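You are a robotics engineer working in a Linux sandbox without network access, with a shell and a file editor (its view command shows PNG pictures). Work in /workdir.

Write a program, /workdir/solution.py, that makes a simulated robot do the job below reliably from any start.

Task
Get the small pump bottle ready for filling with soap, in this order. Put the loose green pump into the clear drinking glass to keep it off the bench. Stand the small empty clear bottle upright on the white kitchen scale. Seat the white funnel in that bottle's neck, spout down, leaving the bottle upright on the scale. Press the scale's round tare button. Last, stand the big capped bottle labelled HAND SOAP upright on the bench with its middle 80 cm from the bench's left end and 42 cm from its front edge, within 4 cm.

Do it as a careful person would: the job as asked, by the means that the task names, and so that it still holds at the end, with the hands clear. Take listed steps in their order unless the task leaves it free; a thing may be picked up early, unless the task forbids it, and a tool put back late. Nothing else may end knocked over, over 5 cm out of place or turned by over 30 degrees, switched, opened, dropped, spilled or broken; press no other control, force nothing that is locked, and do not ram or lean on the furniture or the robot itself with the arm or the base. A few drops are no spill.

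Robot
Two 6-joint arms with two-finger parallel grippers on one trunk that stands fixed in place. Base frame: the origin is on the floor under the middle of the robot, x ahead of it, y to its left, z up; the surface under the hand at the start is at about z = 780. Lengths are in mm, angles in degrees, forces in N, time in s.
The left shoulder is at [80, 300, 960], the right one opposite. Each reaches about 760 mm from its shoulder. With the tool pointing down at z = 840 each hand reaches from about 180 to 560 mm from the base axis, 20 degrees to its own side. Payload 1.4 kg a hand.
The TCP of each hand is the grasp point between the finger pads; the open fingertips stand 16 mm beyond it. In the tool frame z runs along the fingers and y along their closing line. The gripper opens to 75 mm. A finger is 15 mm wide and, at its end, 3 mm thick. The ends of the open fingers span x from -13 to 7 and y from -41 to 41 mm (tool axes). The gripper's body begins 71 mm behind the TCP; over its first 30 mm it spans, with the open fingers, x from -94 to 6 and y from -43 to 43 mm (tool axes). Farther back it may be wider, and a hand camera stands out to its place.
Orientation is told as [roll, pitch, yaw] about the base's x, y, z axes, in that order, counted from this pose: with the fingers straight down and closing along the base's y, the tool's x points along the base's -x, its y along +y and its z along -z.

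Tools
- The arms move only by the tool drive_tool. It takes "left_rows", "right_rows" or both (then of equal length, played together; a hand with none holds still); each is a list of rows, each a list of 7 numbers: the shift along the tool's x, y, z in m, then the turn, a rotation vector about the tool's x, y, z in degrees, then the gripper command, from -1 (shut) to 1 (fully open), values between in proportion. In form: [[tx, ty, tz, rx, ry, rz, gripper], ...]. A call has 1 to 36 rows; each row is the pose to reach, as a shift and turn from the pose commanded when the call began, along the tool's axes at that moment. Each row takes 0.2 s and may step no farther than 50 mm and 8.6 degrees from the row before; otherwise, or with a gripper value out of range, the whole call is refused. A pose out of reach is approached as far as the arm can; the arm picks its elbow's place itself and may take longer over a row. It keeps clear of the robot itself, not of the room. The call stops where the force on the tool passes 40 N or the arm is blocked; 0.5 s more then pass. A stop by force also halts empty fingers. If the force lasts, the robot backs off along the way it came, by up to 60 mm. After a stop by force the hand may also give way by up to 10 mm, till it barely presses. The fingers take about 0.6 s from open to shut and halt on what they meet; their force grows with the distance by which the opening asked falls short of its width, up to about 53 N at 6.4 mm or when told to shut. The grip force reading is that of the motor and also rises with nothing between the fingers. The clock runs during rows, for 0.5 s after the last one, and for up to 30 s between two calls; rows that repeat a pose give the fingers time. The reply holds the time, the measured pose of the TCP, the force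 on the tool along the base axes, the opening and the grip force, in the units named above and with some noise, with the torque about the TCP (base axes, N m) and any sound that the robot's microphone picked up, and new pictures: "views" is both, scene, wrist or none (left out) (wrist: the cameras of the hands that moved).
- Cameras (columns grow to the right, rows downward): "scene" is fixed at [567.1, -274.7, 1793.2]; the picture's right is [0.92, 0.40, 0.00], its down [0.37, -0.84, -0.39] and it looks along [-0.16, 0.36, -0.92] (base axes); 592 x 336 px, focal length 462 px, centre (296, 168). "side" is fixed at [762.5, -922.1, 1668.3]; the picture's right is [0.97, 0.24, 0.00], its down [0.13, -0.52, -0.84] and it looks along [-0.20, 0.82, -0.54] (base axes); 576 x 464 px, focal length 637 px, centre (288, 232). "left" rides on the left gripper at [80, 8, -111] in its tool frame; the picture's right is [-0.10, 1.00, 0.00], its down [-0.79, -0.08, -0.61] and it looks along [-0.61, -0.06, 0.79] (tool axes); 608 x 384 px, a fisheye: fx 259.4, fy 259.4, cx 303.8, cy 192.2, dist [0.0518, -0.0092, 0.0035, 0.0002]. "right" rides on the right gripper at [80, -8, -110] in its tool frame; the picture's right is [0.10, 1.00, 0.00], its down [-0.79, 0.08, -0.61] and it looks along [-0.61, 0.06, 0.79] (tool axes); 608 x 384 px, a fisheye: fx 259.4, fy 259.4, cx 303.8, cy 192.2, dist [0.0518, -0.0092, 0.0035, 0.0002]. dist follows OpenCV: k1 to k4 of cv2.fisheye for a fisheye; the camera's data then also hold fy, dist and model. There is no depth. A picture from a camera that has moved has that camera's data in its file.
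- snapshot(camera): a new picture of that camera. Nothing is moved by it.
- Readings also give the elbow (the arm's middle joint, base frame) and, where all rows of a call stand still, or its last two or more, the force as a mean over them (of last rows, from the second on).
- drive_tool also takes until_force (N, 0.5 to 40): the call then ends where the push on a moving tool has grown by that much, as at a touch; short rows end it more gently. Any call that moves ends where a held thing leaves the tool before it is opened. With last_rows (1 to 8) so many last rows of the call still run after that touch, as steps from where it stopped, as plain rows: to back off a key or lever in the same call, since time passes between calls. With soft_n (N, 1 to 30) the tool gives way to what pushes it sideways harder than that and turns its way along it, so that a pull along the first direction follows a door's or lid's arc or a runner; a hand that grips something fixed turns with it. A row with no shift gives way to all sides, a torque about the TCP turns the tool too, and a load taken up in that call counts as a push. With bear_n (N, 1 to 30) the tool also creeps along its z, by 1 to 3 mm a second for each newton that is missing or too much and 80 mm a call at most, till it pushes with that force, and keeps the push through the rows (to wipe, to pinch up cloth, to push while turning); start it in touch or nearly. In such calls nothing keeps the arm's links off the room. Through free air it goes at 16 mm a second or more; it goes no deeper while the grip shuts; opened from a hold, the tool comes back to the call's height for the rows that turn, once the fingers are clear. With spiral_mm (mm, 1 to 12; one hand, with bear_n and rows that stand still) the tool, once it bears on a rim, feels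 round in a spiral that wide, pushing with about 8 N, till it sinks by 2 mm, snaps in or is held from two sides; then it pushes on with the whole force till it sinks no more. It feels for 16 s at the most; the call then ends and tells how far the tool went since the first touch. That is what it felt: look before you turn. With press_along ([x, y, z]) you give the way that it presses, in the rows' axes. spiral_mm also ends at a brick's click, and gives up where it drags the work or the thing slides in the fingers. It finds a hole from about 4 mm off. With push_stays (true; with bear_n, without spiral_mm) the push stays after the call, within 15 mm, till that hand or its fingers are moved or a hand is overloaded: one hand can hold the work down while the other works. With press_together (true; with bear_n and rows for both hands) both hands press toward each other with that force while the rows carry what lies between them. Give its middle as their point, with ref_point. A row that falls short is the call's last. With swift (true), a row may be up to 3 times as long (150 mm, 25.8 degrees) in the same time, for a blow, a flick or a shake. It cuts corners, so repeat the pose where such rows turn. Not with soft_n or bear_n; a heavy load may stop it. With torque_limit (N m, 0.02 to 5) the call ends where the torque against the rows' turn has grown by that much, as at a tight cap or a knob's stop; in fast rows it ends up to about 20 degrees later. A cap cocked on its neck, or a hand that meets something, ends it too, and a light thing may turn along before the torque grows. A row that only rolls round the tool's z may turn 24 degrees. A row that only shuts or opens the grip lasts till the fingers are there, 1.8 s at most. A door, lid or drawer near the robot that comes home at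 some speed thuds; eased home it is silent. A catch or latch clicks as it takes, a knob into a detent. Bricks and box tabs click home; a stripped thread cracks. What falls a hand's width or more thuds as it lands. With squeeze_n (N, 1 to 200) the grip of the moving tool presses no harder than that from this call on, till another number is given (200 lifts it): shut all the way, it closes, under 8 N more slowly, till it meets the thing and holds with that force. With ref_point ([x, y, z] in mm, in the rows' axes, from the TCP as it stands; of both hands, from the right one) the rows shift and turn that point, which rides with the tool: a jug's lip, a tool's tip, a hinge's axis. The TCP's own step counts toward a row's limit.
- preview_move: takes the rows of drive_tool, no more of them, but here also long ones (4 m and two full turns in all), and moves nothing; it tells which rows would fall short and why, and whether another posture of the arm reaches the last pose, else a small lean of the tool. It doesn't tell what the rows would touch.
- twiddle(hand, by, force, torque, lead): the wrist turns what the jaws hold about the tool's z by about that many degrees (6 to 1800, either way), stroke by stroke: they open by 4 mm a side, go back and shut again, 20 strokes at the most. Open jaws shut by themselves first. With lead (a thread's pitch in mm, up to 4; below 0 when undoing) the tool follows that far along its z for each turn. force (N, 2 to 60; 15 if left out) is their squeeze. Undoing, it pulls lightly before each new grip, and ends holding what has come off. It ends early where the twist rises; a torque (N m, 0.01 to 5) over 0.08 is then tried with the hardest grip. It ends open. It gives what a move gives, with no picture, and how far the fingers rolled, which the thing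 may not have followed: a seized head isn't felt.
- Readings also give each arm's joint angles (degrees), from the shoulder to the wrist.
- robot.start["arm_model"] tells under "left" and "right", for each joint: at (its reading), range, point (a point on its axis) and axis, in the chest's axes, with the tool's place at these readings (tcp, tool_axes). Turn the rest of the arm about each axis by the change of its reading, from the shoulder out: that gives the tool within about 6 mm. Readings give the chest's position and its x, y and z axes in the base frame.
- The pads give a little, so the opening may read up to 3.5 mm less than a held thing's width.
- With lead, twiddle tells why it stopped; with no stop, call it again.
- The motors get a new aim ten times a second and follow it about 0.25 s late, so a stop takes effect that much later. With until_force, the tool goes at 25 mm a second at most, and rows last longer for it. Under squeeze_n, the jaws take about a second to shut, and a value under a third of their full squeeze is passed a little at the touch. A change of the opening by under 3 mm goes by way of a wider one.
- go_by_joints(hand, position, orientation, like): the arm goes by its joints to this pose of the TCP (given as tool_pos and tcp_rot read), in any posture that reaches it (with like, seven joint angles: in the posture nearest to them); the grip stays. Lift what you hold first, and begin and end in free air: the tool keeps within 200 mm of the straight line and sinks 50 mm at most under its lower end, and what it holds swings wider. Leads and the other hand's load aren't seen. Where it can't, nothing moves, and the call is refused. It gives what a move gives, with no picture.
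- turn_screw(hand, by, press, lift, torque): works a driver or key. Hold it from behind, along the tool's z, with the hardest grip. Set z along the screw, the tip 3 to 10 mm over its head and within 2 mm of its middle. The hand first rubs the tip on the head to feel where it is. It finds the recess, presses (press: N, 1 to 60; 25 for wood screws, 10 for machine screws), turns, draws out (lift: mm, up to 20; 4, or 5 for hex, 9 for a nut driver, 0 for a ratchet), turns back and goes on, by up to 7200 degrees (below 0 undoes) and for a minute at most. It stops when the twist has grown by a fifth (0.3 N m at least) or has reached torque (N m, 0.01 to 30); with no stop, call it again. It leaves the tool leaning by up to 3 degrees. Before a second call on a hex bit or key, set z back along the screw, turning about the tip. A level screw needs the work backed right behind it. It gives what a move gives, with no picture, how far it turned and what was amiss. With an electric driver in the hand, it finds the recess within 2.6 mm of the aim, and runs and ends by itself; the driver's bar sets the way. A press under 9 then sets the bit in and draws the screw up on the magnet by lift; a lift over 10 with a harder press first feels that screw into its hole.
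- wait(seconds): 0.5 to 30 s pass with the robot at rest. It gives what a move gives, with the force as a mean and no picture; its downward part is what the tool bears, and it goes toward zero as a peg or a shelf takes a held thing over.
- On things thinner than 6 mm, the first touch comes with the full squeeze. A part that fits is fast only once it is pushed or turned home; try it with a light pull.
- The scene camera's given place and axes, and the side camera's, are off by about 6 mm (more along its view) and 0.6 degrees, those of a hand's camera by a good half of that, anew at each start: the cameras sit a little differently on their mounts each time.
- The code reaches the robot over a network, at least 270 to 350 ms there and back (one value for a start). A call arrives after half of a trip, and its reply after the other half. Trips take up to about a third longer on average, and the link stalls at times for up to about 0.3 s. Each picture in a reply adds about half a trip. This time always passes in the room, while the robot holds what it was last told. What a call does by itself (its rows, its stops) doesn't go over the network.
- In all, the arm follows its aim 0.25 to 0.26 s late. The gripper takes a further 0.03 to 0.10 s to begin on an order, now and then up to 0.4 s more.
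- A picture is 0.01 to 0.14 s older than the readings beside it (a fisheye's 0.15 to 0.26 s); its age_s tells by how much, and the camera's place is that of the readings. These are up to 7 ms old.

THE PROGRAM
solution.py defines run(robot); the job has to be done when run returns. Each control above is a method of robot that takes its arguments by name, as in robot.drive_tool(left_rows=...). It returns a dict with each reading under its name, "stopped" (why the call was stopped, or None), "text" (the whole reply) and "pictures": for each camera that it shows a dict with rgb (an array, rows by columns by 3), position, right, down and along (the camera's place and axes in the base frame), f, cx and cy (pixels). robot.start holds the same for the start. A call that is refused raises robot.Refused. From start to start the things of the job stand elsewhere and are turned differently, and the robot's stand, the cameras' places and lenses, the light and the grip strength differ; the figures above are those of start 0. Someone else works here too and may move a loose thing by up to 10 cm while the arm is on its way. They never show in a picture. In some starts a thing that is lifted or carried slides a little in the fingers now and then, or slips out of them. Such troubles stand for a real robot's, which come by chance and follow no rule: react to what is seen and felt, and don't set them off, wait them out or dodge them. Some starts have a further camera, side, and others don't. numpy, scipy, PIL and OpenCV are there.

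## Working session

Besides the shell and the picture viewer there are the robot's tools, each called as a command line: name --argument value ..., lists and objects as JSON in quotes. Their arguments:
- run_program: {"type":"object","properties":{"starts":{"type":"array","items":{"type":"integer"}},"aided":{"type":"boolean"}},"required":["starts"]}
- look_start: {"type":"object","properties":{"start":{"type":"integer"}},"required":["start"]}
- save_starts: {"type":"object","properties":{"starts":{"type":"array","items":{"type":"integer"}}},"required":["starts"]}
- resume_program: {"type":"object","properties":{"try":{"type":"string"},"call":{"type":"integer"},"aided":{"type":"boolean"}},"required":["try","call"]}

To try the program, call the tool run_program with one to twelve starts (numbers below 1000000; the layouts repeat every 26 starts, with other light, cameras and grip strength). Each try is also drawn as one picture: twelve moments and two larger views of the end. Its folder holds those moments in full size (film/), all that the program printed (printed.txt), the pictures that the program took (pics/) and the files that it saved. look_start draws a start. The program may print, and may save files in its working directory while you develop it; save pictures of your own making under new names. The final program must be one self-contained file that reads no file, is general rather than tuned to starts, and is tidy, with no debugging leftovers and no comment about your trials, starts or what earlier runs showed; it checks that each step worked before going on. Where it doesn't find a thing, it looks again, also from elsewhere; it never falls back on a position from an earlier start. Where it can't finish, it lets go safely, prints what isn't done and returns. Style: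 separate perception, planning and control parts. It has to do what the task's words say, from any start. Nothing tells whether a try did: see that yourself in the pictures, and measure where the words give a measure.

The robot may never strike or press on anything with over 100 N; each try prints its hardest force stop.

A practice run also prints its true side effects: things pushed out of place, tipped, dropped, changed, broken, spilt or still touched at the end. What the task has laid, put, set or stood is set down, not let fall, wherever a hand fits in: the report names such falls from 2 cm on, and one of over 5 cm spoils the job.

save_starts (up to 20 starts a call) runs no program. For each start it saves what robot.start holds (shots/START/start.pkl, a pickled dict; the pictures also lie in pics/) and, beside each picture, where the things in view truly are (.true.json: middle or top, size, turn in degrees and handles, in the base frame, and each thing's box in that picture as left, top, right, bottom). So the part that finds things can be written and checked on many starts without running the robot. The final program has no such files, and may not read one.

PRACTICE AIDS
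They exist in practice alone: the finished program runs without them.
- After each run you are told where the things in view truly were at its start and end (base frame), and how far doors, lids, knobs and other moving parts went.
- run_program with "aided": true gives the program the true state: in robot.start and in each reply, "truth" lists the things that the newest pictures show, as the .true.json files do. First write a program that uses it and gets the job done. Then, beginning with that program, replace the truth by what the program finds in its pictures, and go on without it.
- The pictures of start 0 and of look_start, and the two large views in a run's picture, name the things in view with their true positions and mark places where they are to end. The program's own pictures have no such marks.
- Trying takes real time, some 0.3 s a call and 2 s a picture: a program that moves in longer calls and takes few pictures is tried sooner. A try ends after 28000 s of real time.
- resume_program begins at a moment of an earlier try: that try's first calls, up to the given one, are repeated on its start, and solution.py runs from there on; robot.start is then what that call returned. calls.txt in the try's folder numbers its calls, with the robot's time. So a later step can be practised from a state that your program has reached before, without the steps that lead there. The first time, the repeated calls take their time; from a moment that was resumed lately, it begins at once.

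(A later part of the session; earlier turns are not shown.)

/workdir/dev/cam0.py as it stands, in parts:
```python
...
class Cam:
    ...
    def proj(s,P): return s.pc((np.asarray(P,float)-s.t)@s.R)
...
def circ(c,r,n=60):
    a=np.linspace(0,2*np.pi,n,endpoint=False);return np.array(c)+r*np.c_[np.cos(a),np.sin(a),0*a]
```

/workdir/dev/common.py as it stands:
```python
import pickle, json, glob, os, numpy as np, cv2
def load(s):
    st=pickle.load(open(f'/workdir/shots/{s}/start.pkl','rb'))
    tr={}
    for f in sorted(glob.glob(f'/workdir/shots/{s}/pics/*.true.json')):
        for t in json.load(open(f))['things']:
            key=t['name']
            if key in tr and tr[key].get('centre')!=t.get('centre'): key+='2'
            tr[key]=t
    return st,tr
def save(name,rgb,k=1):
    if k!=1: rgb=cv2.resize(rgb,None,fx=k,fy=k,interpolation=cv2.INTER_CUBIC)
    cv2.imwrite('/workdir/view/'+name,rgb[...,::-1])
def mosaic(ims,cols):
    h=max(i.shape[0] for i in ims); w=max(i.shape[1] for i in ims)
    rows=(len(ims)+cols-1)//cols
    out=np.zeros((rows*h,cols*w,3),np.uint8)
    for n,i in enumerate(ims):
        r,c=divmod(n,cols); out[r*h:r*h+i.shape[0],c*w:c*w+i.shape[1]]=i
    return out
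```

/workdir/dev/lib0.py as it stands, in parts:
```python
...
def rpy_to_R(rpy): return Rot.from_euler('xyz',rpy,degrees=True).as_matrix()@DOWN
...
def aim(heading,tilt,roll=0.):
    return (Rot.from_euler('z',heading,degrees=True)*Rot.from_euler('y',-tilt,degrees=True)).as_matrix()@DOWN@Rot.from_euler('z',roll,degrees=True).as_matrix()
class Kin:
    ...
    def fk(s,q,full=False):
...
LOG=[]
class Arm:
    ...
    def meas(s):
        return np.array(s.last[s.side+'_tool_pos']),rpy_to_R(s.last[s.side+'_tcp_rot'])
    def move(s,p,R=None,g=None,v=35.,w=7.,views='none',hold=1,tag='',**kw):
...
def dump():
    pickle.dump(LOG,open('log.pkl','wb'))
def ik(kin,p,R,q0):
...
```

View /workdir/view/m1.png

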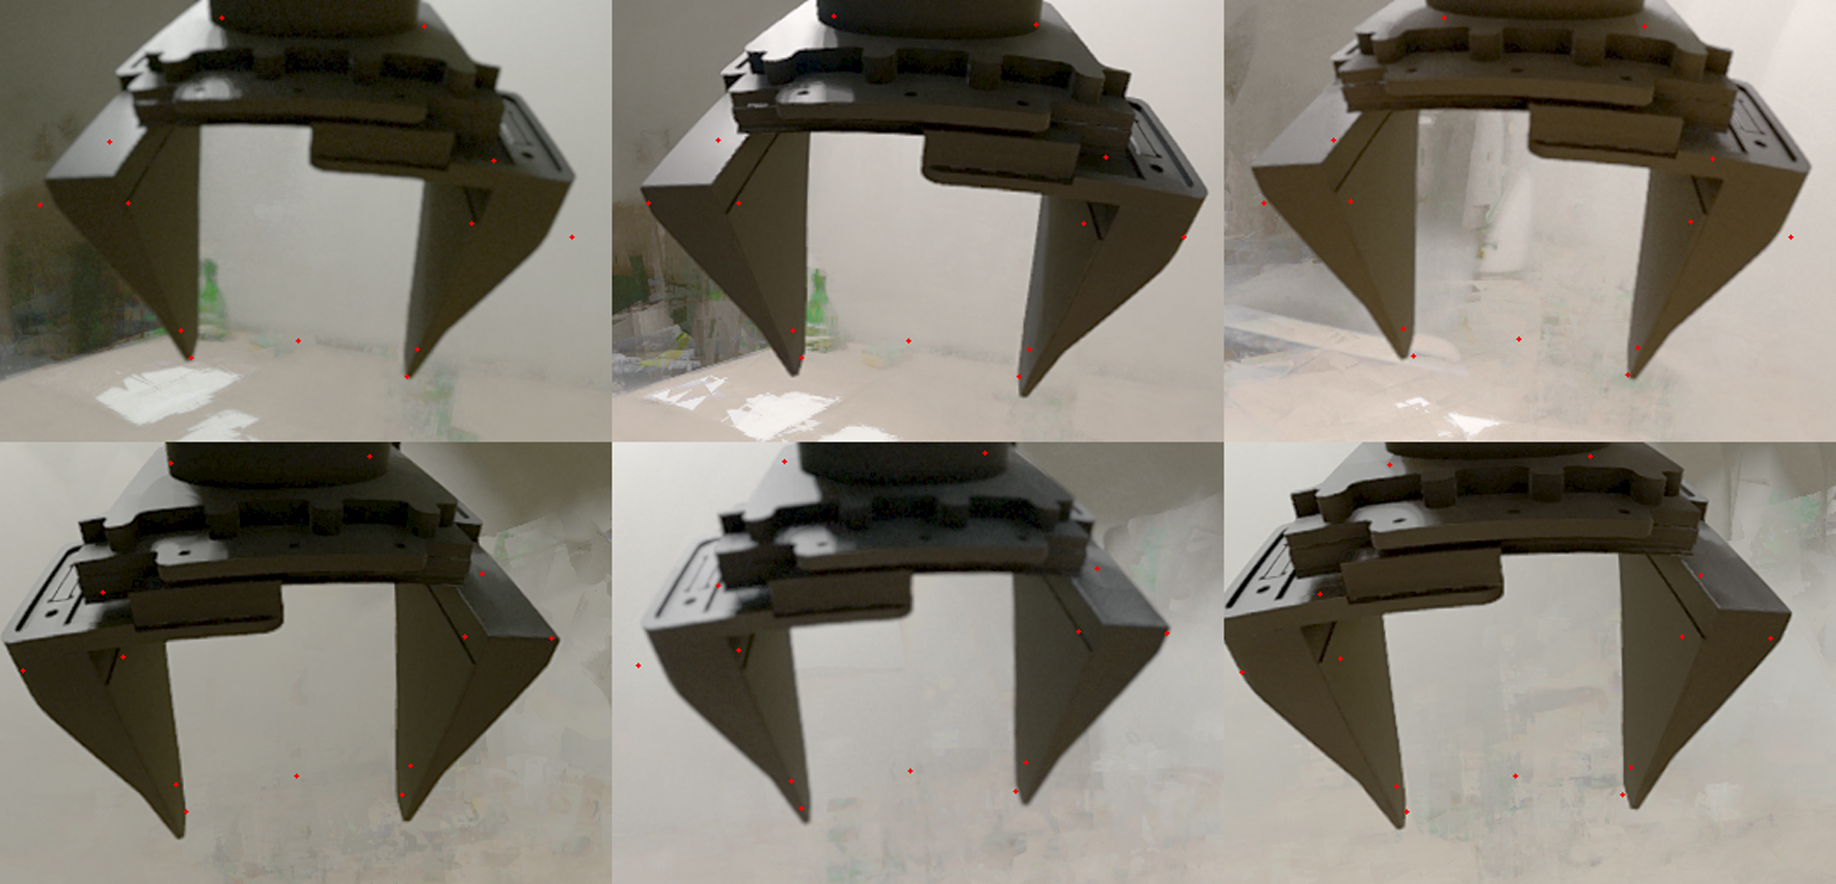

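```bash
cd /workdir/dev; cat > edge0.py <<'E'
from cam0 import *
import copy
def rrect(hx,hy,r,step=6):
    P=[];N=[]
    for k,(sx,sy) in enumerate([(1,1),(-1,1),(-1,-1),(1,-1)]):
        c=np.array([sx*(hx-r),sy*(hy-r)])
        if r>0:
            for a in (k+np.linspace(0,1,max(2,int(r*1.57/step)+1)))*np.pi/2:
                n=np.array([np.cos(a),np.sin(a)]);P.append(c+r*n);N.append(n)
    for s in (1,-1):
        for t in np.linspace(-(hy-r),hy-r,int(2*(hy-r)/step)+1)[1:-1]: P.append([s*hx,t]);N.append([s,0])
        for t in np.linspace(-(hx-r),hx-r,int(2*(hx-r)/step)+1)[1:-1]: P.append([t,s*hy]);N.append([0,s])
    z=np.zeros((len(P),1));return np.c_[P,z],np.c_[N,z]
def ring(r,n):
    N=circ([0,0,0],1,n);return N*r,N
def Rz(a): return Rot.from_euler('z',a,degrees=True).as_matrix()
def world(T):
    out=[];s=T['kitchen scale'];R=Rz(s['yaw']+90);c=np.array([*s['centre'][:2],798])
    P,N=rrect(110,85,20);out.append((P@R.T+c,N@R.T,0))
    P,N=rrect(12,30,0,4);out.append(((P+[-86,0,0])@R.T+c,N@R.T,1))
    P,N=ring(9,12);out.append(((P+[-86,-55,2.5])@R.T+c,N@R.T,1))
    P,N=ring(38.3,40);out.append((P+[*T['tumbler']['centre'][:2],871],N,2))
    P,N=ring(31.3,40);out.append((P+[*T['small funnel']['centre'][:2],852],N,3))
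    P,N=ring(15.5,16);out.append((P+[*T['soap refill bottle']['centre'][:2],959],N,0))
    P=np.linspace([-260,-900,-18],[-260,500,-18],50);out.append((P@R.T+c,np.tile(R@[-1,0,0],(50,1)),4))
    P=np.linspace([-240,520,-18],[450,520,-18],25);out.append((P@R.T+c,np.tile(R@[0,1,0],(25,1)),4))
    return np.vstack([o[0] for o in out]),np.vstack([o[1] for o in out]),np.concatenate([[o[2]]*len(o[0]) for o in out]),np.concatenate([[i]*len(o[0]) for i,o in enumerate(out)])
def moved(c,x,pivot):
    d=copy.copy(c);R=Rot.from_rotvec(x[3:6],degrees=True).as_matrix();d.R=R@c.R;d.t=pivot+R@(c.t-pivot)+x[:3];return d
def gmask(c):
    m=np.ones((384,608),np.uint8)
    cv2.fillPoly(m,[np.array([[215,0],[135,115],[232,245],[258,235],[258,105],[310,125],[355,125],[355,235],[380,245],[475,115],[400,0]])],0)
    m=m[::-1,::-1].copy();Y,X=np.mgrid[:384,:608];m[np.hypot(X-304,Y-192)>298]=0;m[:3]=m[-3:]=0
    return m
def responses(lg,uv,n,kind,W):
    o=np.arange(-W,W+.01,.5);q=(uv[:,None]+n[:,None]*o[None,:,None]).astype(np.float32)
    t=np.c_[-n[:,1],n[:,0]][:,None].astype(np.float32)
    pr=sum(cv2.remap(lg,(q+k*t)[...,0],(q+k*t)[...,1],cv2.INTER_LINEAR,borderMode=cv2.BORDER_REPLICATE) for k in(-1,0,1))/3
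    d1=ndi.gaussian_filter1d(pr,1.6,axis=1,order=1)*2;d2=ndi.gaussian_filter1d(pr-pr.mean(1,keepdims=True),2,axis=1,order=2).mean(2)*8
    g=d1.mean(2)
    return o,np.choose(kind[:,None],[-g,g,d2,-d2,np.sqrt((d1**2).mean(2))])
rng=np.random.default_rng(0)
def fit(c,pivot,W,sig=np.array([8,8,8,3,3,3.])):
    P,N,K,G=W;lg=np.log(c.rgb.astype(np.float32)+12);m=gmask(c);x=np.zeros(6)
    for it in range(5):
        d=moved(c,x,pivot);uv=d.proj(P);ij=np.round(uv).astype(int)
        ok=(ij[:,0]>=0)&(ij[:,0]<608)&(ij[:,1]>=0)&(ij[:,1]<384);ok[ok]=m[ij[ok,1],ij[ok,0]]>0
        p,uv=P[ok],uv[ok];t=d.proj(p+np.cross([0,0,1],N[ok]))-uv;n=np.c_[t[:,1],-t[:,0]];n/=np.linalg.norm(n,axis=1)[:,None]
        n*=np.sign(((d.proj(p+N[ok])-uv)*n).sum(1))[:,None]
        J=np.array([((moved(c,x+e*.01,pivot).proj(p)-uv)*n).sum(1)*100 for e in np.eye(6)]).T
        o,r=responses(lg,uv,n,K[ok],40 if it<2 else 6)
        if it<2:
            s=np.clip(r,0,None);s=s/(s+.06);mu=np.zeros(6);C=np.diag(sig**2)*(1 if it==0 else .1)
            for b in ((6,4,3,2,1.5,1) if it==0 else (2,1.5,1,.7)):
                sb=ndi.gaussian_filter1d(ndi.maximum_filter1d(s,int(2*b)*2+1,axis=1),b,axis=1)
                X=rng.multivariate_normal(mu,C,1500);k=np.clip(np.round((X@J.T+40)*2).astype(int),0,len(o)-1)
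                sc=sb[np.arange(len(p)),k].sum(1)-.3*(((X+x)/sig)**2).sum(1);E=X[np.argsort(-sc)[:60]];mu=E.mean(0);C=np.cov(E.T)*1.5
            x=x+mu
        else:
            k=np.argmax((r*np.exp(-o**2/8))[:,1:-1],1)+1;i=np.arange(len(p))
            for _ in range(2): k=np.clip(k+(r[i,k+1]>r[i,k])-(r[i,k-1]>r[i,k]),1,len(o)-2)
            a,b,e=r[i,k-1],r[i,k],r[i,k+1];y=o[k]+.5*np.clip(.5*(a-e)/(a-2*b+e-1e-9),-1,1);dx=np.zeros(6)
            for _ in range(6):
                w=np.clip(b,0,None)**2/(b*b+.03**2)/(1+((y-J@dx)/.8)**2)**2/.4**2
                H=J.T@(J*w[:,None])+np.diag(sig**-2.);dx=np.linalg.solve(H,J.T@(w*y)-x/sig**2)
            x=x+dx
    return x,np.linalg.inv(H),(y-J@dx),w*.16,G[ok],uv
E
cat > t2.py <<'E'
from common import *
from edge0 import *
from lib0 import *
np.set_printoptions(suppress=True,precision=1,linewidth=200)
ims=[];out={}
for run in ['005_start3','005_start8','005_start13']:
  L=pickle.load(open(f'/workdir/runs/{run}/log.pkl','rb'));T={t['name']:t for t in L[0]['reply']['truth']};W=world(T)
  for side in ('right','left'):
    res=[];out[run,side]=[]
    for e in L[1:]:
        r=e['reply']
        if side not in r.get('pictures',{}): continue
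        c=Cam(r['pictures'][side]);R=rpy_to_R(r[side+'_tcp_rot']);t=np.array(r[side+'_tool_pos'])
        x,C,y,w,G,uv=fit(c,t,W);res.append((y,w,G))
        out[run,side].append((r[side+'_joint angles'],x,C,w.mean(),r[side+'_wrist_force'],r[side+'_moment'],L[0]['reply']['arm_model'][side]))
        if run=='005_start13' and side=='right': print(np.array(r[side+'_joint angles']).round(),R.T@x[:3],R.T@x[3:],np.sqrt(np.diag(C)).max().round(1),w.mean().round(2))
        im=c.rgb.copy()
        for u,k in zip(uv,w): im[int(round(u[1])),int(round(u[0]))]=(0,255,0) if k>.3 else (255,0,0)
        ims.append(im[::-1,::-1])
    y,w,G=map(np.concatenate,zip(*res));print(run,side,[(round(np.average(y[G==g],weights=w[G==g]+1e-9),2).item(),w[G==g].mean().round(2).item()) for g in range(8) if (G==g).any()])
pickle.dump(out,open('err.pkl','wb'))
save('m1.png',mosaic(ims[::21],3))
E
time python3 t2.py
```

```text
005_start3 right [(-0.0, 0.54), (-0.19, 0.47), (-0.06, 0.44), (0.16, 0.52), (0.14, 0.69), (0.41, 0.39), (-0.03, 0.63), (0.32, 0.47)]
005_start3 left [(-0.05, 0.78), (-0.01, 0.5), (-0.09, 0.58), (0.15, 0.56), (-0.08, 0.51), (0.31, 0.53), (-0.04, 0.62), (0.16, 0.73)]
005_start8 right [(-0.01, 0.61), (-0.09, 0.56), (-0.06, 0.51), (0.16, 0.62), (0.09, 0.68), (0.3, 0.62), (-0.0, 0.71), (0.25, 0.62)]
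005_start8 left [(-0.02, 0.81), (-0.1, 0.5), (-0.17, 0.51), (0.11, 0.57), (-0.11, 0.33), (0.36, 0.37), (-0.03, 0.58), (0.23, 0.45)]
[ 61.  22.   0.  79.  38. 127.  30.] [ 5.6 -5.1  7.2] [ 2.1  0.7 -3.2] 0.3 0.74
[ 49.  38.   0.  46.  69. 101.  12.] [ 5.1 -2.1  4.4] [ 2.   1.5 -2.5] 0.2 0.63
[ 12. -19.   0. 111.  47.  72. -16.] [ 6.7 -2.2  6. ] [ 0.9  1.8 -1.3] 0.3 0.5
[ 15.  23.   0.  63.  70.  70. -38.] [ 5.3 -4.2  2.9] [ 0.1  2.2 -1.2] 0.3 0.6
[ 26. -10.   0. 108.  42.  70. -31.] [ 8.9 -4.3  3.5] [ 0.3  2.1 -1.4] 0.2 0.54
[ -1.   3.   0. 100.  48.  50. -38.] [ 5.5 -3.   5.1] [ 0.1  1.7 -0.8] 0.3 0.58
[ 11. -11.   0. 115.  39.  71. -13.] [ 5.9 -4.6  4.4] [ 0.8  1.9 -1.4] 0.2 0.51
[ 19.  -1.   0. 108.  29.  57. -40.] [ 9.5 -4.4  3.6] [ 0.   1.9 -1.1] 0.3 0.56
[ 22.   0.   0. 107.  28.  58. -38.] [ 9.6 -4.1  3.5] [ 0.1  1.9 -1.2] 0.2 0.62
[ 20.   0.   0. 107.  28.  57. -40.] [ 8.6 -2.6  4.9] [-0.2  1.9 -1.3] 0.3 0.6
[ 20.   0.   0. 105.  32.  57. -40.] [ 8.6 -2.4  4.9] [-0.2  1.9 -1.3] 0.2 0.63
[ 20.   0.   0. 107.  29.  57. -40.] [ 8.3 -2.5  4.9] [-0.2  1.9 -1.3] 0.3 0.6
[ 19.   2.   0. 105.  29.  56. -40.] [ 8.3 -2.7  5.1] [-0.2  1.8 -1.2] 0.2 0.57
[ 19.   0.   0. 107.  29.  56. -40.] [ 9.7 -4.   4.1] [ 0.   1.9 -1.2] 0.3 0.58
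[31. 28.  0. 62. 64. 95. 16.] [ 3.6 -1.6  4. ] [ 2.2  1.4 -1.8] 0.3 0.59
[40. 31.  0. 54. 76. 98. 17.] [ 3.2 -4.3  3.1] [ 1.9  1.4 -2.3] 0.3 0.57
[ 12.  15.   0.  77.  56.  60. -35.] [ 6.7 -2.9  5. ] [ 0.   1.9 -1.2] 0.3 0.65
[ 50.  12.   0.  96.  33. 108.  21.] [ 6.4 -3.   6.4] [ 2.3  1.1 -2.6] 0.3 0.57
[ 51.   5.   0.  96.  38. 115.  16.] [ 6.4 -0.2  5.8] [ 2.4  1.1 -2.6] 0.4 0.57
[ 48.  32.   0.  58.  70. 113.  61.] [ 4.4 -3.3  4.6] [ 2.2 -0.5 -2.9] 0.2 0.67
[ 54.  17.   0.  90.  33. 122.  18.] [ 6.6 -2.2  6.2] [ 2.2  1.  -3. ] 0.3 0.63
[  8.  28.   0.  61.  66.  64. -33.] [ 4.5 -2.6  4.2] [ 0.2  2.1 -1.2] 0.3 0.61
[28. 21.  0. 70. 66. 86. -1.] [ 4.9 -5.2  3.6] [ 1.3  1.8 -2. ] 0.2 0.59
[ 39.  -7.   0. 108.  36.  85.  -4.] [ 8.8 -6.2  3.6] [ 1.4  1.9 -1.9] 0.2 0.56
[ 22. -10.   0. 101.  59.  76. -32.] [ 5.5 -3.6  3.2] [ 0.2  2.2 -1.6] 0.2 0.59
[23. 24.  0. 84. 28. 71. -6.] [ 6.6 -5.4  4.2] [ 1.4  2.1 -1.3] 0.2 0.69
[ 57.  19.   0.  79.  59. 118.  41.] [ 3.8 -3.8  4.8] [ 2.4  0.2 -2.9] 0.2 0.57
[ 15.   4.   0. 104.  40.  70. -25.] [ 5.8 -4.1  3.8] [ 0.4  2.1 -1.4] 0.2 0.55
005_start13 right [(0.06, 0.63), (-0.19, 0.5), (-0.05, 0.49), (0.19, 0.56), (0.14, 0.68), (0.38, 0.47), (-0.05, 0.62), (0.19, 0.55)]
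005_start13 left [(-0.05, 0.77), (-0.03, 0.62), (-0.14, 0.51), (0.1, 0.59), (-0.17, 0.47), (0.28, 0.52), (-0.1, 0.71), (0.18, 0.84)]
real	0m9.327s
user	0m17.568s
sys	0m0.678s
```

View /workdir/view/m1.png

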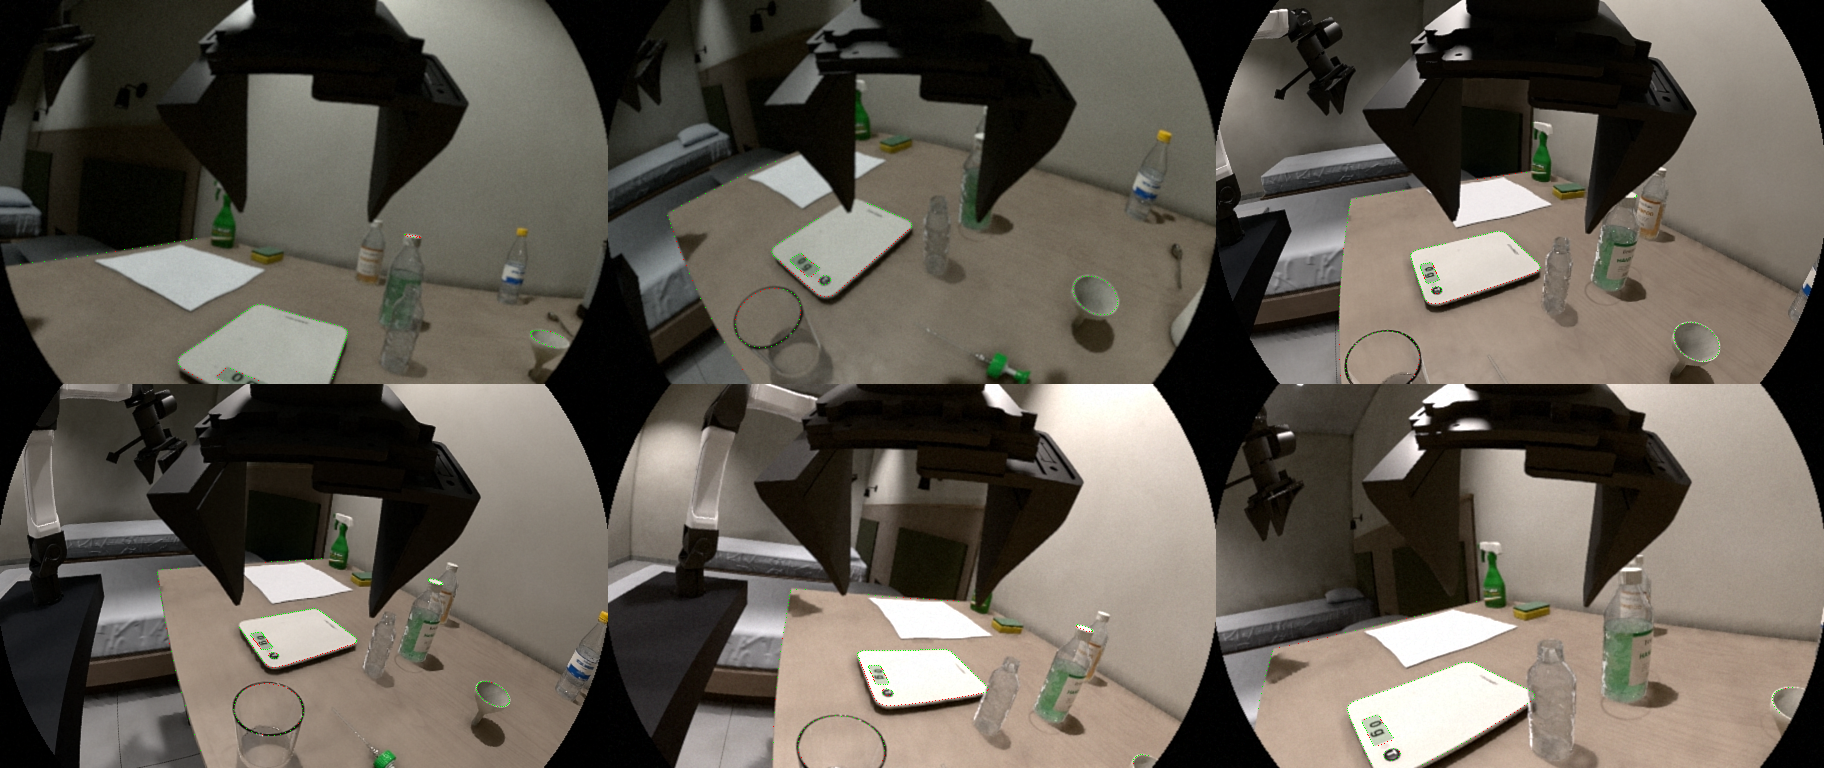

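```bash
cd /workdir/dev; cat > t3.py <<'E'
from common import *
from lib0 import *
np.set_printoptions(suppress=True,precision=2,linewidth=200)
out=pickle.load(open('err.pkl','rb'))
for key,rows in out.items():
    kin=Kin(rows[0][-1],np.array([0,0,960.]));A=[];Y=[];Js=[];Q=[];Gq=[];Tq=[]
    for q,x,C,w,F,M,_ in rows:
        if w<.35: continue
        p,R,pts,axs=kin.fk(q,True)
        J=np.c_[np.cross(axs,p-pts)*np.pi/180,axs].T
        cam=R@[80,0,-111]
        Mo=np.block([[R,np.cross(R.T,-cam).T*np.pi/180],[0*R,R]])
        A.append(np.c_[J,Mo]);Y.append(x);Js.append(J);Q.append(np.delete(q,2))
        ms=[(1,(pts[1]+pts[2])/2,1.2),(2,(pts[2]+pts[3])/2,.85),(3,pts[4],.45),(4,pts[5],.35),(5,p+R@[-44,0,-90],.6)]
        Gq.append([sum(axs[j]@np.cross(c-pts[j],[0,0,-9.8*m])/1000 for k,c,m in ms if k>=j) for j in range(6)])
        Tq.append(np.cross(axs,p-pts)@F/1000+axs@M)
    A,Y,Js,Q,Gq,Tq=map(np.array,(A,Y,Js,Q,Gq,Tq));W=np.array([1,1,1,8,8,8.])
    def go(A,pri,name):
        AA=(A*W[:,None]).reshape(-1,A.shape[2]);b=np.linalg.solve(AA.T@AA+np.diag(np.array(pri,float)**-2),AA.T@(Y*W).ravel());r=Y-A@b
        print('  ',name,'res',r.std(0),'par',b);return r
    print(key,len(Y),'raw',np.sqrt((Y**2).mean(0)))
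    pr=[3]*6+[3]*3+[.4]*3
    r=go(A,pr,'off')
    go(np.concatenate([A,Js*Gq[:,None]],2),pr+[.5]*6,'grav')
    go(np.concatenate([A,Js*np.radians(Q-Q.mean(0))[:,None]],2),pr+[1]*6,'gain')
    go(np.concatenate([A,Js*np.sign(np.diff(Q,axis=0,prepend=Q[:1]))[:,None]],2),pr+[1]*6,'back')
    print('   joint res',np.array([np.linalg.lstsq(J*W[:,None],e*W,rcond=None)[0] for J,e in zip(Js,r)]).std(0))
E
python3 t3.py
```

```text
('005_start3', 'right') 28 raw [ 5.08 10.04  8.24  1.23  2.48  4.06]
   off res [0.94 1.72 1.8  0.15 0.08 0.15] par [ 0.2   0.88 -0.13  1.89  2.8   3.59  3.96 -1.07 -3.51 -0.25 -0.4   0.1 ]
   grav res [0.88 1.68 1.44 0.15 0.1  0.15] par [ 0.21  1.01 -3.83  2.55  2.82  3.6   4.57 -1.14 -3.27 -0.26 -0.37  0.11  0.   -0.    0.63 -0.5  -0.26 -0.  ]
   gain res [0.87 1.5  1.52 0.16 0.1  0.15] par [ 0.21  1.03 -0.55  1.96  2.78  3.59  5.28 -1.19 -3.51 -0.22 -0.2   0.11 -0.08  0.3   0.58  0.27  0.27 -0.25]
   back res [0.88 1.34 1.66 0.14 0.1  0.14] par [ 0.22  0.95 -0.12  1.82  2.79  3.58  3.92 -1.08 -4.05 -0.25 -0.43  0.11 -0.14 -0.05 -0.01 -0.02 -0.03 -0.06]
   joint res [0.24 0.42 1.   0.7  0.18 0.23]
('005_start3', 'left') 11 raw [11.41 11.31 17.    2.72  5.01  0.68]
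   off res [9.27 6.08 3.57 0.81 0.86 0.32] par [ -1.82  -2.27  -0.37  -2.23  -2.32  -1.04  10.04 -15.03  -2.65   0.05  -0.37   0.6 ]
   grav res [9.04 6.13 2.31 0.7  0.83 0.34] par [ -1.69  -5.1   -5.29  -1.95  -2.14  -0.91  10.33 -14.01  -0.02   0.2   -0.43   0.56   0.     0.46   0.87   0.35   0.59  -0.  ]
   gain res [8.89 6.36 2.39 0.75 0.78 0.33] par [ -1.73  -2.38  -1.34  -0.86  -2.26  -1.02  11.89 -14.14   1.28   0.01  -0.76   0.56  -0.4    3.22   0.8   -0.86  -0.87   0.08]
   back res [7.99 5.77 2.93 0.71 0.83 0.28] par [ -1.72  -2.01  -3.54   0.65  -2.22  -0.95  19.55 -15.9    4.81   0.03  -0.49   0.63  -0.71   1.6    1.21  -0.1   -0.52  -0.44]
   joint res [1.19 3.12 3.89 1.81 0.76 0.77]
('005_start8', 'right') 28 raw [2.98 2.43 2.02 0.74 0.64 0.37]
   off res [0.98 1.23 1.14 0.11 0.1  0.17] par [-0.6   0.38  0.24  0.04 -1.3   0.3   0.49  1.31 -4.5   0.4  -0.49 -0.04]
   grav res [0.96 1.24 1.16 0.09 0.1  0.16] par [-0.59  0.18 -1.4   0.3  -1.28  0.31  0.77  1.23 -4.27  0.38 -0.41 -0.04  0.    0.03  0.28 -0.21 -0.31 -0.  ]
   gain res [0.91 1.29 1.13 0.09 0.1  0.14] par [-0.58  0.28  0.08 -0.02 -1.26  0.3   1.37  1.2  -3.95  0.39 -0.13 -0.04  0.14  0.42  0.33  0.06  0.52 -0.23]
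   back res [0.99 1.12 1.09 0.11 0.1  0.13] par [-0.6   0.42  0.26 -0.02 -1.3   0.3   0.47  1.3  -4.93  0.39 -0.49 -0.04 -0.09 -0.05 -0.02 -0.03  0.01 -0.04]
   joint res [0.2  0.79 1.58 0.92 0.21 0.22]
('005_start8', 'left') 12 raw [12.42  4.31 14.83  2.91  3.    1.85]
   off res [6.17 2.42 4.97 1.2  0.6  0.93] par [ 1.52 -3.27  1.8  -3.46  1.51  3.07 10.3   4.22 -6.8   0.38  0.81 -0.22]
   grav res [6.01 2.71 6.1  1.15 0.36 0.9 ] par [ 1.53 -5.92 -0.29 -3.51  1.61  3.13 10.83  4.54 -5.85  0.45  1.23 -0.23  0.    0.35  0.4  -0.06 -1.32 -0.  ]
   gain res [5.16 1.5  5.84 1.17 0.47 0.77] par [ 1.31 -5.23  2.69 -2.45  1.64  2.91  6.91  5.16  3.54  0.71  1.13 -0.25  3.01  5.53  2.33  0.89  1.79  1.49]
   back res [5.39 2.54 5.3  1.16 0.55 0.9 ] par [ 1.5  -3.34  0.15 -1.76  1.49  3.07 15.02  4.45 -1.57  0.37  0.82 -0.23 -0.18  0.97  1.19  0.58 -0.1   0.13]
   joint res [0.49 2.65 5.47 4.52 0.6  1.59]
('005_start13', 'right') 28 raw [2.24 3.92 7.81 2.74 0.38 0.79]
   off res [0.83 1.52 1.74 0.1  0.1  0.24] par [ 0.14  1.46 -1.04  1.5   1.31 -1.9   1.69  0.62  0.35  0.22 -0.14 -0.06]
   grav res [0.84 1.48 1.23 0.09 0.11 0.18] par [ 0.13  1.71 -4.57  2.08  1.28 -1.88  2.19  0.8  -0.59  0.27  0.17 -0.06  0.   -0.02  0.64 -0.84 -1.34 -0.  ]
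   gain res [0.8  1.5  1.31 0.11 0.13 0.17] par [ 0.13  1.55 -1.17  1.31  1.15 -1.88  2.37  0.65 -0.36  0.31  0.19 -0.06  0.07  0.13  0.5   0.36  0.67  0.03]
   back res [0.86 1.3  1.54 0.11 0.12 0.2 ] par [ 0.17  1.55 -1.12  1.48  1.31 -1.89  1.94  0.72 -0.06  0.22 -0.13 -0.06 -0.12 -0.07 -0.   -0.01  0.02 -0.03]
   joint res [0.28 0.28 0.74 0.56 0.29 0.36]
('005_start13', 'left') 12 raw [5.97 5.06 9.27 2.4  2.81 0.99]
   off res [4.62 1.59 4.06 0.78 0.4  0.7 ] par [ 0.31  1.22 -2.07  4.43  0.57 -1.17 -2.49  6.35  8.95  0.16  0.02 -0.22]
   grav res [4.52 1.52 3.76 0.77 0.37 0.68] par [ 0.27  1.09 -9.53  5.18  0.76 -1.14 -1.31  5.96  9.8   0.33  0.11 -0.21  0.    0.04  1.27 -0.48 -0.85 -0.  ]
   gain res [3.62 1.77 3.77 0.79 0.47 0.63] par [ 0.09  0.95 -3.02  5.33  0.58 -1.23 -0.14  5.6  13.24  0.4   0.4  -0.19  0.67  1.96  2.25  0.74  1.01  0.03]
   back res [3.82 1.73 3.72 0.75 0.42 0.67] par [ 0.3   1.13 -2.85  5.31  0.58 -1.19 -0.57  6.6  12.07  0.19  0.03 -0.23 -0.02  0.75  1.24  0.7   0.03  0.18]
   joint res [0.31 1.67 3.41 3.03 0.32 1.33]
```

```bash
cd /workdir/dev; cat > t4.py <<'E'
from common import *
from edge0 import *
from lib0 import *
np.set_printoptions(suppress=True,precision=2,linewidth=200)
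out=pickle.load(open('err.pkl','rb'));Wt=np.array([1,1,1,8,8,8.])
for (run,side),rows in out.items():
    L=pickle.load(open(f'/workdir/runs/{run}/log.pkl','rb'));T={t['name']:t for t in L[0]['reply']['truth']};W=world(T)
    kin=Kin(rows[0][-1],np.array([0,0,960.]));A=[];Js=[];Gq=[];Ls=[];Q=[];Tq=[];Ax=[]
    E=[e['reply'] for e in L[1:] if side in e['reply'].get('pictures',{})]
    for q,x,C,w,F,M,_ in rows:
        p,R,pts,axs=kin.fk(q,True);J=np.c_[np.cross(axs,p-pts)*np.pi/180,axs].T;cam=R@[80,0,-111]
        A.append(np.c_[J,np.block([[R,np.cross(R.T,-cam).T*np.pi/180],[0*R,R]])]);Js.append(J);Q.append(np.delete(q,2))
        ms=[(1,(pts[1]+pts[2])/2,1.2),(2,(pts[2]+pts[3])/2,.85),(3,pts[4],.45),(4,pts[5],.35),(5,p+R@[-44,0,-90],.6)]
        Gq.append([sum(axs[j]@np.cross(c-pts[j],[0,0,-9.8*m])/1000 for k,c,m in ms if k>=j) for j in range(6)])
        Tq.append(np.cross(axs,p-pts)@F/1000+axs@M)
        l=np.r_[np.eye(3),np.diff(pts,axis=0)[1:3]/260];Ls.append(np.r_[l.T,0*l.T])
        ax=np.eye(3)[:2];Ax.append(np.c_[np.cross(ax,p-pts[0])*np.pi/180,ax].T)
    A,Js,Gq,Ls,Q,Tq,Ax=map(np.array,(A,Js,Gq,Ls,Q,Tq,Ax));Y=np.array([r[1] for r in rows]);pr=[3]*6+[3]*3+[.4]*3
    def go(A,pri,name=None):
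        w=np.ones(len(A))
        for _ in range(10):
            AA=(A*Wt[:,None]*w[:,None,None]).reshape(-1,A.shape[2]);b=np.linalg.solve(AA.T@AA+np.diag(np.array(pri,float)**-2),AA.T@(Y*Wt*w[:,None]).ravel());r=Y-A@b
            w=1/(1+((r*Wt)**2).sum(1)/36)
        if name: print('  ',name,'res',r.std(0),'par',b if name=='off' else b[12:])
        return A@b
    for rep in range(2):
      for i,(r,x0) in enumerate(zip(E,go(A,pr))):
        c=Cam(r['pictures'][side]);t=np.array(r[side+'_tool_pos'])
        x,*_=fit(moved(c,x0,t),t+x0[:3],W,np.array([3,3,3,.7,.7,.7]))
        Y[i]=np.r_[x0[:3]+x[:3],(Rot.from_rotvec(x[3:],degrees=True)*Rot.from_rotvec(x0[3:],degrees=True)).as_rotvec(degrees=True)]
    print(run,side);res=Y-go(A,pr,'off')
    go(np.concatenate([A,Js*Gq[:,None]],2),pr+[.5]*6,'grav')
    go(np.concatenate([A,Js*np.tanh(Gq*3)[:,None]],2),pr+[.5]*6,'sgrav')
    go(np.concatenate([A,Ls,Ax],2),pr+[3]*5+[.5]*2,'len')
    go(np.concatenate([A,Js*np.sign(Tq)[:,None]],2),pr+[.5]*6,'fric')
    go(np.concatenate([A,Js*Gq[:,None],Js*np.tanh(Gq*3)[:,None],Js*np.sign(np.diff(Q,axis=0,prepend=Q[:1]))[:,None]],2),pr+[.5]*18,'all')
    if (run,side)==('005_start3','right'):
        for q,g,r,dq in zip(Q,Gq,res,np.diff(Q,axis=0,prepend=Q[:1])): print(q.round(),g[1:4].round(1),Rz(-q[0])@r[:3],Rz(-q[0])@r[3:],round(dq[0]))
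E
python3 t4.py
```

```text
005_start3 right
   off res [0.89 1.75 1.79 0.16 0.07 0.15] par [ 0.18  0.9  -0.15  1.91  2.78  3.56  4.35 -1.23 -3.21 -0.25 -0.44  0.11]
   grav res [0.86 1.7  1.44 0.16 0.08 0.15] par [ 0.   -0.    0.58 -0.42 -0.21 -0.  ]
   sgrav res [0.88 1.73 1.79 0.16 0.06 0.16] par [ 0.    0.02 -0.    0.14 -0.11 -0.  ]
   len res [0.75 1.05 0.55 0.13 0.06 0.14] par [ 7.26 -0.68  0.98  0.97  0.92 -0.05 -0.89]
   fric res [0.86 1.74 1.73 0.16 0.07 0.13] par [ 0.05  0.05 -0.13  0.07  0.05  0.01]
   all res [0.83 1.34 1.4  0.15 0.09 0.14] par [ 0.   -0.    0.6  -0.38 -0.13 -0.    0.    0.03 -0.1   0.03  0.06 -0.   -0.14 -0.03 -0.02  0.01 -0.03 -0.06]
[ 63.  30.  69.  40. 126.  29.] [9.3 5.6 1.1] [ 2.79 -0.33 -1.51] [-0.13  0.09 -0.27] 0
[ 18. -14. 109.  44.  73. -15.] [3.8 5.6 1.2] [ 0.63  1.06 -0.08] [ 0.19 -0.11  0.02] -45
[ 20.  31.  52.  73.  71. -37.] [8.8 5.  0.8] [-0.02 -1.69  3.39] [-0.02 -0.01 -0.41] 2
[ 31.  -2. 100.  42.  71. -30.] [5.3 5.6 1.1] [-0.35 -1.86 -0.2 ] [-0.24  0.02 -0.06] 11
[  6.   8.  95.  46.  52. -35.] [6.4 5.4 0.9] [1.59 1.55 1.43] [0.23 0.11 0.14] -25
[ 17.  -6. 111.  38.  72. -12.] [4.8 5.6 1.1] [ 1.58 -0.26  0.09] [ 0.21 -0.03 -0.08] 11
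[ 25.   6. 102.  28.  58. -38.] [6.4 5.7 1.2] [ 0.55 -1.6   0.75] [-0.24  0.1  -0.04] 8
[ 50.  -2. 106.  37. 101.  18.] [5.3 5.7 1.1] [-0.49 -0.6  -1.21] [-0.06 -0.03 -0.08] 26
[ 52.  -0. 104.  37. 102.  19.] [5.6 5.7 1.1] [-0.68 -0.68 -0.79] [-0.04  0.03 -0.07] 2
[ 51.  -2. 105.  37. 102.  18.] [5.4 5.7 1.1] [-0.21  1.29 -1.24] [-0.07  0.01  0.18] -1
[ 51.  -2. 103.  40. 102.  18.] [5.4 5.6 1.1] [-0.68  1.13 -1.13] [-0.03  0.01  0.16] 0
[ 51.  -2. 105.  37. 102.  18.] [5.4 5.6 1.1] [-0.46  1.14 -1.26] [-0.06  0.04  0.13] 0
[ 49.  -1. 104.  37. 100.  16.] [5.5 5.7 1.1] [-0.33  1.61 -0.55] [-0.02  0.01  0.15] -2
[ 50.  -2. 105.  37. 101.  18.] [5.4 5.7 1.1] [-0.68 -0.84 -1.04] [-0.03  0.03 -0.07] 2
[35. 35. 50. 68. 96. 16.] [9.4 5.1 0.9] [1.88 3.91 3.83] [-0.01  0.02 -0.15] -15
[ 18.  22.  69.  56.  62. -33.] [8.1 5.4 1. ] [0.62 2.98 1.95] [-0.13 -0.    0.23] -18
[ 53.  18.  87.  35. 108.  21.] [8.  5.6 1.1] [-0.14  0.04 -0.79] [-0.09 -0.07  0.11] 35
[ 53.  10.  89.  38. 115.  14.] [7.  5.7 1.2] [ 0.16 -0.61 -1.15] [ 0.   -0.05 -0.05] 0
[ 52.  43.  40.  77. 113.  60.] [10.   4.9  0.7] [3.07 3.35 1.92] [-0.05 -0.1   0.1 ] -2
[ 56.  22.  83.  34. 122.  17.] [8.4 5.6 1.1] [-0.52 -1.7  -1.21] [ 0.02 -0.17  0.13] 4
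[ 14.  35.  49.  70.  65. -32.] [9.3 5.1 0.8] [0.02 1.63 3.68] [ 0.08 -0.01 -0.12] -43
[33. 27. 60. 68. 86. -0.] [8.5 5.1 0.8] [0.53 0.67 3.06] [-0.05  0.06 -0.23] 19
[ 43.   1. 100.  36.  85.  -4.] [5.8 5.7 1.2] [-1.37 -1.9   0.15] [-0.03  0.24 -0.18] 10
[ 28.  -4.  96.  58.  77. -30.] [4.8 5.4 1. ] [-0.05 -1.79  0.75] [ 0.1   0.03 -0.02] -15
[28. 31. 73. 32. 72. -5.] [9.5 5.7 1.2] [2.4  1.88 4.45] [-0.45  0.37  0.17] 0
[ 59.  26.  70.  61. 116.  39.] [8.4 5.2 0.8] [1.28 0.03 0.5 ] [-0.05  0.02 -0.14] 31
[ 20.   9.  98.  40.  70. -24.] [6.6 5.5 1. ] [ 1.56 -0.27  1.77] [ 0.14 -0.03  0.07] -39
[ 43.   5. 110.  18.  95.  -1.] [6.3 5.7 1.3] [-0.22 -0.93 -0.79] [0.   0.03 0.07] 23
005_start3 left
   off res [2.01 3.   3.88 0.18 0.14 0.21] par [ 0.04 -3.15  1.71 -4.13 -1.48  0.25  7.79 -7.24 -9.83 -0.21 -0.28  0.27]
   grav res [2.   2.97 2.48 0.19 0.16 0.19] par [ 0.    0.18 -0.22  0.41  0.38 -0.  ]
   sgrav res [1.61 2.9  3.88 0.2  0.16 0.17] par [ 0.   -0.08  0.05 -0.01  0.45 -0.  ]
   len res [0.91 1.13 0.75 0.12 0.14 0.2 ] par [-14.16   1.23  -0.7   -0.77  -3.89   0.28  -0.5 ]
   fric res [1.84 2.77 3.07 0.18 0.11 0.21] par [ 0.15 -0.01  0.56 -0.51 -0.07  0.06]
   all res [1.76 2.85 2.33 0.19 0.17 0.15] par [ 0.    0.15  0.06  0.08  0.1  -0.    0.   -0.11  0.04 -0.07  0.38 -0.   -0.05  0.   -0.45 -0.5   0.03  0.04]
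005_start8 right
   off res [0.97 1.19 1.1  0.09 0.1  0.16] par [-0.61  0.36  0.32 -0.   -1.32  0.29  0.41  1.33 -4.64  0.4  -0.49 -0.05]
   grav res [0.96 1.2  1.11 0.08 0.09 0.16] par [ 0.    0.03  0.26 -0.22 -0.29 -0.  ]
   sgrav res [0.97 1.2  1.1  0.09 0.1  0.16] par [ 0.    0.01  0.01  0.01 -0.12 -0.  ]
   len res [0.77 1.2  0.57 0.08 0.1  0.16] par [ 0.36 -2.83 -0.9   1.38  0.5  -0.07 -0.7 ]
   fric res [0.97 1.18 1.08 0.09 0.1  0.16] par [ 0.01  0.05 -0.06  0.02  0.    0.  ]
   all res [0.97 1.07 1.05 0.08 0.09 0.12] par [ 0.    0.03  0.23 -0.11 -0.09 -0.    0.    0.   -0.03 -0.01 -0.   -0.   -0.09 -0.06 -0.03 -0.01  0.01 -0.03]
005_start8 left
   off res [1.1  1.87 2.27 0.17 0.11 0.15] par [ 0.59 -2.99  2.63 -4.16  0.48  2.78  8.53 -2.18 -9.47 -0.19  0.21  0.03]
   grav res [1.04 1.86 1.7  0.17 0.13 0.15] par [ 0.    0.11 -0.   -0.13  0.39  0.  ]
   sgrav res [0.91 1.8  2.25 0.17 0.1  0.16] par [ 0.   -0.08  0.07 -0.12  0.46  0.  ]
   len res [0.53 1.19 0.64 0.17 0.11 0.15] par [-10.41   1.61  -0.6    0.59  -1.99   0.41  -0.13]
   fric res [0.86 1.86 1.42 0.16 0.1  0.15] par [ 0.07 -0.04  0.38 -0.29 -0.05 -0.02]
   all res [0.79 1.52 1.44 0.15 0.11 0.15] par [ 0.    0.07  0.18 -0.39  0.14  0.    0.   -0.09  0.05 -0.11  0.35  0.   -0.12 -0.15 -0.45 -0.37 -0.07 -0.  ]
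005_start13 right
   off res [0.78 1.47 1.65 0.1  0.09 0.23] par [ 0.13  1.46 -1.05  1.52  1.3  -1.94  1.8   0.43  0.48  0.18 -0.14 -0.05]
   grav res [0.79 1.43 1.14 0.09 0.1  0.18] par [ 0.   -0.03  0.51 -0.66 -1.27 -0.  ]
   sgrav res [0.79 1.43 1.68 0.08 0.07 0.17] par [ 0.    0.04 -0.03  0.06 -0.57 -0.  ]
   len res [0.73 1.21 0.47 0.06 0.09 0.22] par [ 5.41  1.36 -0.77  0.4   1.58 -0.01 -0.66]
   fric res [0.82 1.45 1.38 0.1  0.09 0.22] par [ 0.06 -0.03 -0.17  0.2   0.02 -0.02]
   all res [0.79 1.21 1.1  0.09 0.11 0.15] par [ 0.   -0.03  0.49 -0.62 -0.2  -0.    0.    0.05 -0.1   0.01 -0.47 -0.   -0.11 -0.02  0.    0.01 -0.04 -0.05]
005_start13 left
   off res [0.98 1.41 2.62 0.16 0.09 0.19] par [-0.18  1.47 -1.13  3.54  0.05 -1.35 -4.14  2.83  5.96 -0.18 -0.32 -0.09]
   grav res [0.86 1.43 1.67 0.16 0.12 0.19] par [ 0.   -0.03  0.65 -0.22  0.01 -0.  ]
   sgrav res [0.94 1.4  2.62 0.16 0.09 0.19] par [ 0.    0.04 -0.03  0.21 -0.09 -0.  ]
   len res [0.63 0.84 0.58 0.13 0.06 0.13] par [ 8.56 -0.27  1.06 -0.01  2.39  0.55 -0.63]
   fric res [1.02 1.45 2.12 0.15 0.1  0.19] par [ 0.03 -0.09 -0.2   0.22 -0.07  0.04]
   all res [0.77 1.45 1.79 0.15 0.12 0.2 ] par [ 0.   -0.03  0.5   0.02 -0.07 -0.    0.    0.05 -0.11  0.06  0.01 -0.   -0.14 -0.01  0.16  0.21 -0.09 -0.06]
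```

```bash
cd /workdir/dev; cat > exp3.py <<'E'
import builtins
def run(robot):
    global print
    f=open('out.txt','w');print=lambda *a:builtins.print(*a,file=f,flush=True)
    np.set_printoptions(suppress=True)
    LOG.append(dict(tag='start',reply=robot.start))
    a=Arm(robot,'right');kin=Kin(robot.start['arm_model']['right'],np.array([0,0,960.]));idx=[0,1,3,4,5,6]
    a.move(a.p+[0,0,100]); a.move([640,-250,980],aim(5,55))
    q0,_=ik(kin,a.p,a.R,a.last['right_joint angles']);rng=np.random.default_rng(0)
    def play(qs,tag):
        rows=[]
        for q in qs:
            p,R=kin.fk(q);rows.append([float(v) for v in [*(a.R.T@(p-a.p)/1000),*Rot.from_matrix(a.R.T@R).as_rotvec(degrees=True),1]])
        a.last=robot.drive_tool(right_rows=rows);a.p,a.R=p,R
        LOG.append(dict(tag=tag,q=q,p=p,R=R,reply=a.last))
    e=np.array([1,1,0,-1,1,1,1.])
    q=q0.copy()
    for s in [1]*10+[-1]*14+[1]*8:
        q=q+s*.15*e;play([q],'stair')
    for amp,n,rep in ((1.0,6,1),(1.5,10,1),(1.0,6,2),(.6,6,1),(.8,10,1)):
        for k in range(8):
            q=q0+rng.normal(0,.7,7)*e;play([q],'plain')
            play([q+e*amp*(-1)**i*(1-i/n) for i in range(n) for _ in range(rep)]+[q],f'dither{amp},{n},{rep}')
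    for x in (760,770,775,779,783):
        for tilt in (85,100):
            p=np.array([60+x,-300,955.]);R=aim(0,tilt)
            print(x,tilt,ik(kin,p,R,q0),robot.preview_move(right_rows=[[float(v) for v in [*(a.R.T@(p-a.p)/1000),*Rot.from_matrix(a.R.T@R).as_rotvec(degrees=True),1]]])['text'])
    r=robot.go_by_joints(hand='right',position=[450,-250,980],orientation=[0,-40,0]);print(r['text'])
    a.last=r;a.p=np.array([450,-250,980.]);a.R=aim(0,40)
    a.move([450,-250,830]);a.move([450,-250,810],v=5)
    for z in range(805,755,-5): a.move([450,-250,z])
    a.move([450,-250,830])
    r=a.move([450,-250,750],until_force=4);print(r['text'])
    a.p,a.R=a.meas();a.move(a.p+[0,0,40]);a.move(a.p+[0,0,-10])
    r=a.move(a.p,bear_n=5,hold=15);print(r['text'])
    a.p,a.R=a.meas();a.move(a.p+[0,0,40]);a.move(a.p+[0,0,-10])
    dump()
E
cat lib0.py exp3.py > ../solution.py
```

```text
(no output)
```

run_program --starts '[0]'

```text
start 0: the program ran to its end; ended at 223 s after 144 calls; force stops 0; side effects: none; picture: runs/006_start0/film.png
truly, at the start (base frame, mm): green pump middle [420.0, 15.0, 794.0], turned 0.0 degrees; tumbler middle [283.0, 107.0, 826.0], turned -18.0 degrees; clear bottle middle [546.0, 134.0, 844.0], turned 62.0 degrees; kitchen scale pan top [498.0, 280.0, 798.0], turned -90.0 degrees; small funnel middle [607.0, -4.0, 816.0], turned -61.0 degrees; kitchen scale tare button middle [394.0, 225.0, 799.0], slid to -0.0 (shut 0.0, open 2.0); soap refill bottle middle [701.0, 139.0, 868.0], turned -89.0 degrees; bench top [730.0, 0.0, 780.0], turned -90.0 degrees; kitchen scale middle [480.0, 280.0, 789.0], turned -90.0 degrees; mug middle [570.0, -340.0, 827.0], turned -115.0 degrees; mug middle [550.0, -490.0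, 827.0], turned -75.0 degrees; green pump head middle [415.0, -70.0, 792.0], slid to -0.0 (shut 0.0, open 11.0); refill bottle cap middle [701.0, 139.0, 950.0], turned -89.0 degrees; teaspoon middle [760.0, -330.0, 787.0], turned -6.0 degrees; face cloth middle [651.0, 599.0, 783.0], its own corners [[488.0, 749.0, 783.0], [501.0, 447.0, 783.0], [805.0, 455.0, 783.0], [791.0, 757.0, 783.0]], 100% lying open; night light middle [562.0, -666.0, 800.0], turned 110.0 degrees
truly, at the end (base frame, mm): green pump middle [420.0, 15.0, 794.0], turned 0.0 degrees; tumbler middle [283.0, 107.0, 826.0], turned -18.0 degrees; clear bottle middle [546.0, 134.0, 844.0], turned 62.0 degrees; kitchen scale pan top [498.0, 280.0, 798.0], turned -90.0 degrees; small funnel middle [607.0, -4.0, 816.0], turned -61.0 degrees; kitchen scale tare button middle [394.0, 225.0, 799.0], slid to -0.0 (shut 0.0, open 2.0); soap refill bottle middle [701.0, 139.0, 868.0], turned -89.0 degrees; bench top [730.0, 0.0, 780.0], turned -90.0 degrees; kitchen scale middle [480.0, 280.0, 789.0], turned -90.0 degrees; mug middle [570.0, -340.0, 827.0], turned -115.0 degrees; green pump head middle [415.0, -70.0, 792.0], slid to -0.0 (shut 0.0, open 11.0); mug middle [550.0, -490.0, 827.0], turned -75.0 degrees; teaspoon middle [760.0, -330.0, 787.0], turned -6.0 degrees; refill bottle cap middle [701.0, 139.0, 950.0], turned -89.0 degrees; face cloth middle [651.0, 599.0, 783.0], its own corners [[488.0, 749.0, 783.0], [501.0, 447.0, 783.0], [805.0, 455.0, 783.0], [791.0, 757.0, 783.0]], 100% lying open; kettle base middle [800.0, -532.0, 791.0], turned -90.0 degrees
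truly, parts that move: kitchen scale tare button slides from 0 (shut) to 2 (open) mm: -0 at the start, -0 to -0 on the way, -0 at the end; green pump head slides from 0 (shut) to 11 (open) mm: -0 at the start, -0 to -0 on the way, -0 at the end; kettle lid turns from 0 (shut) to 82 (open) degrees: -0 at the start, -0 to -0 on the way, -0 at the end; kettle switch turns from 0 (shut) to 14 (open) degrees: 0 at the start, 0 to 0 on the way, 0 at the end
```

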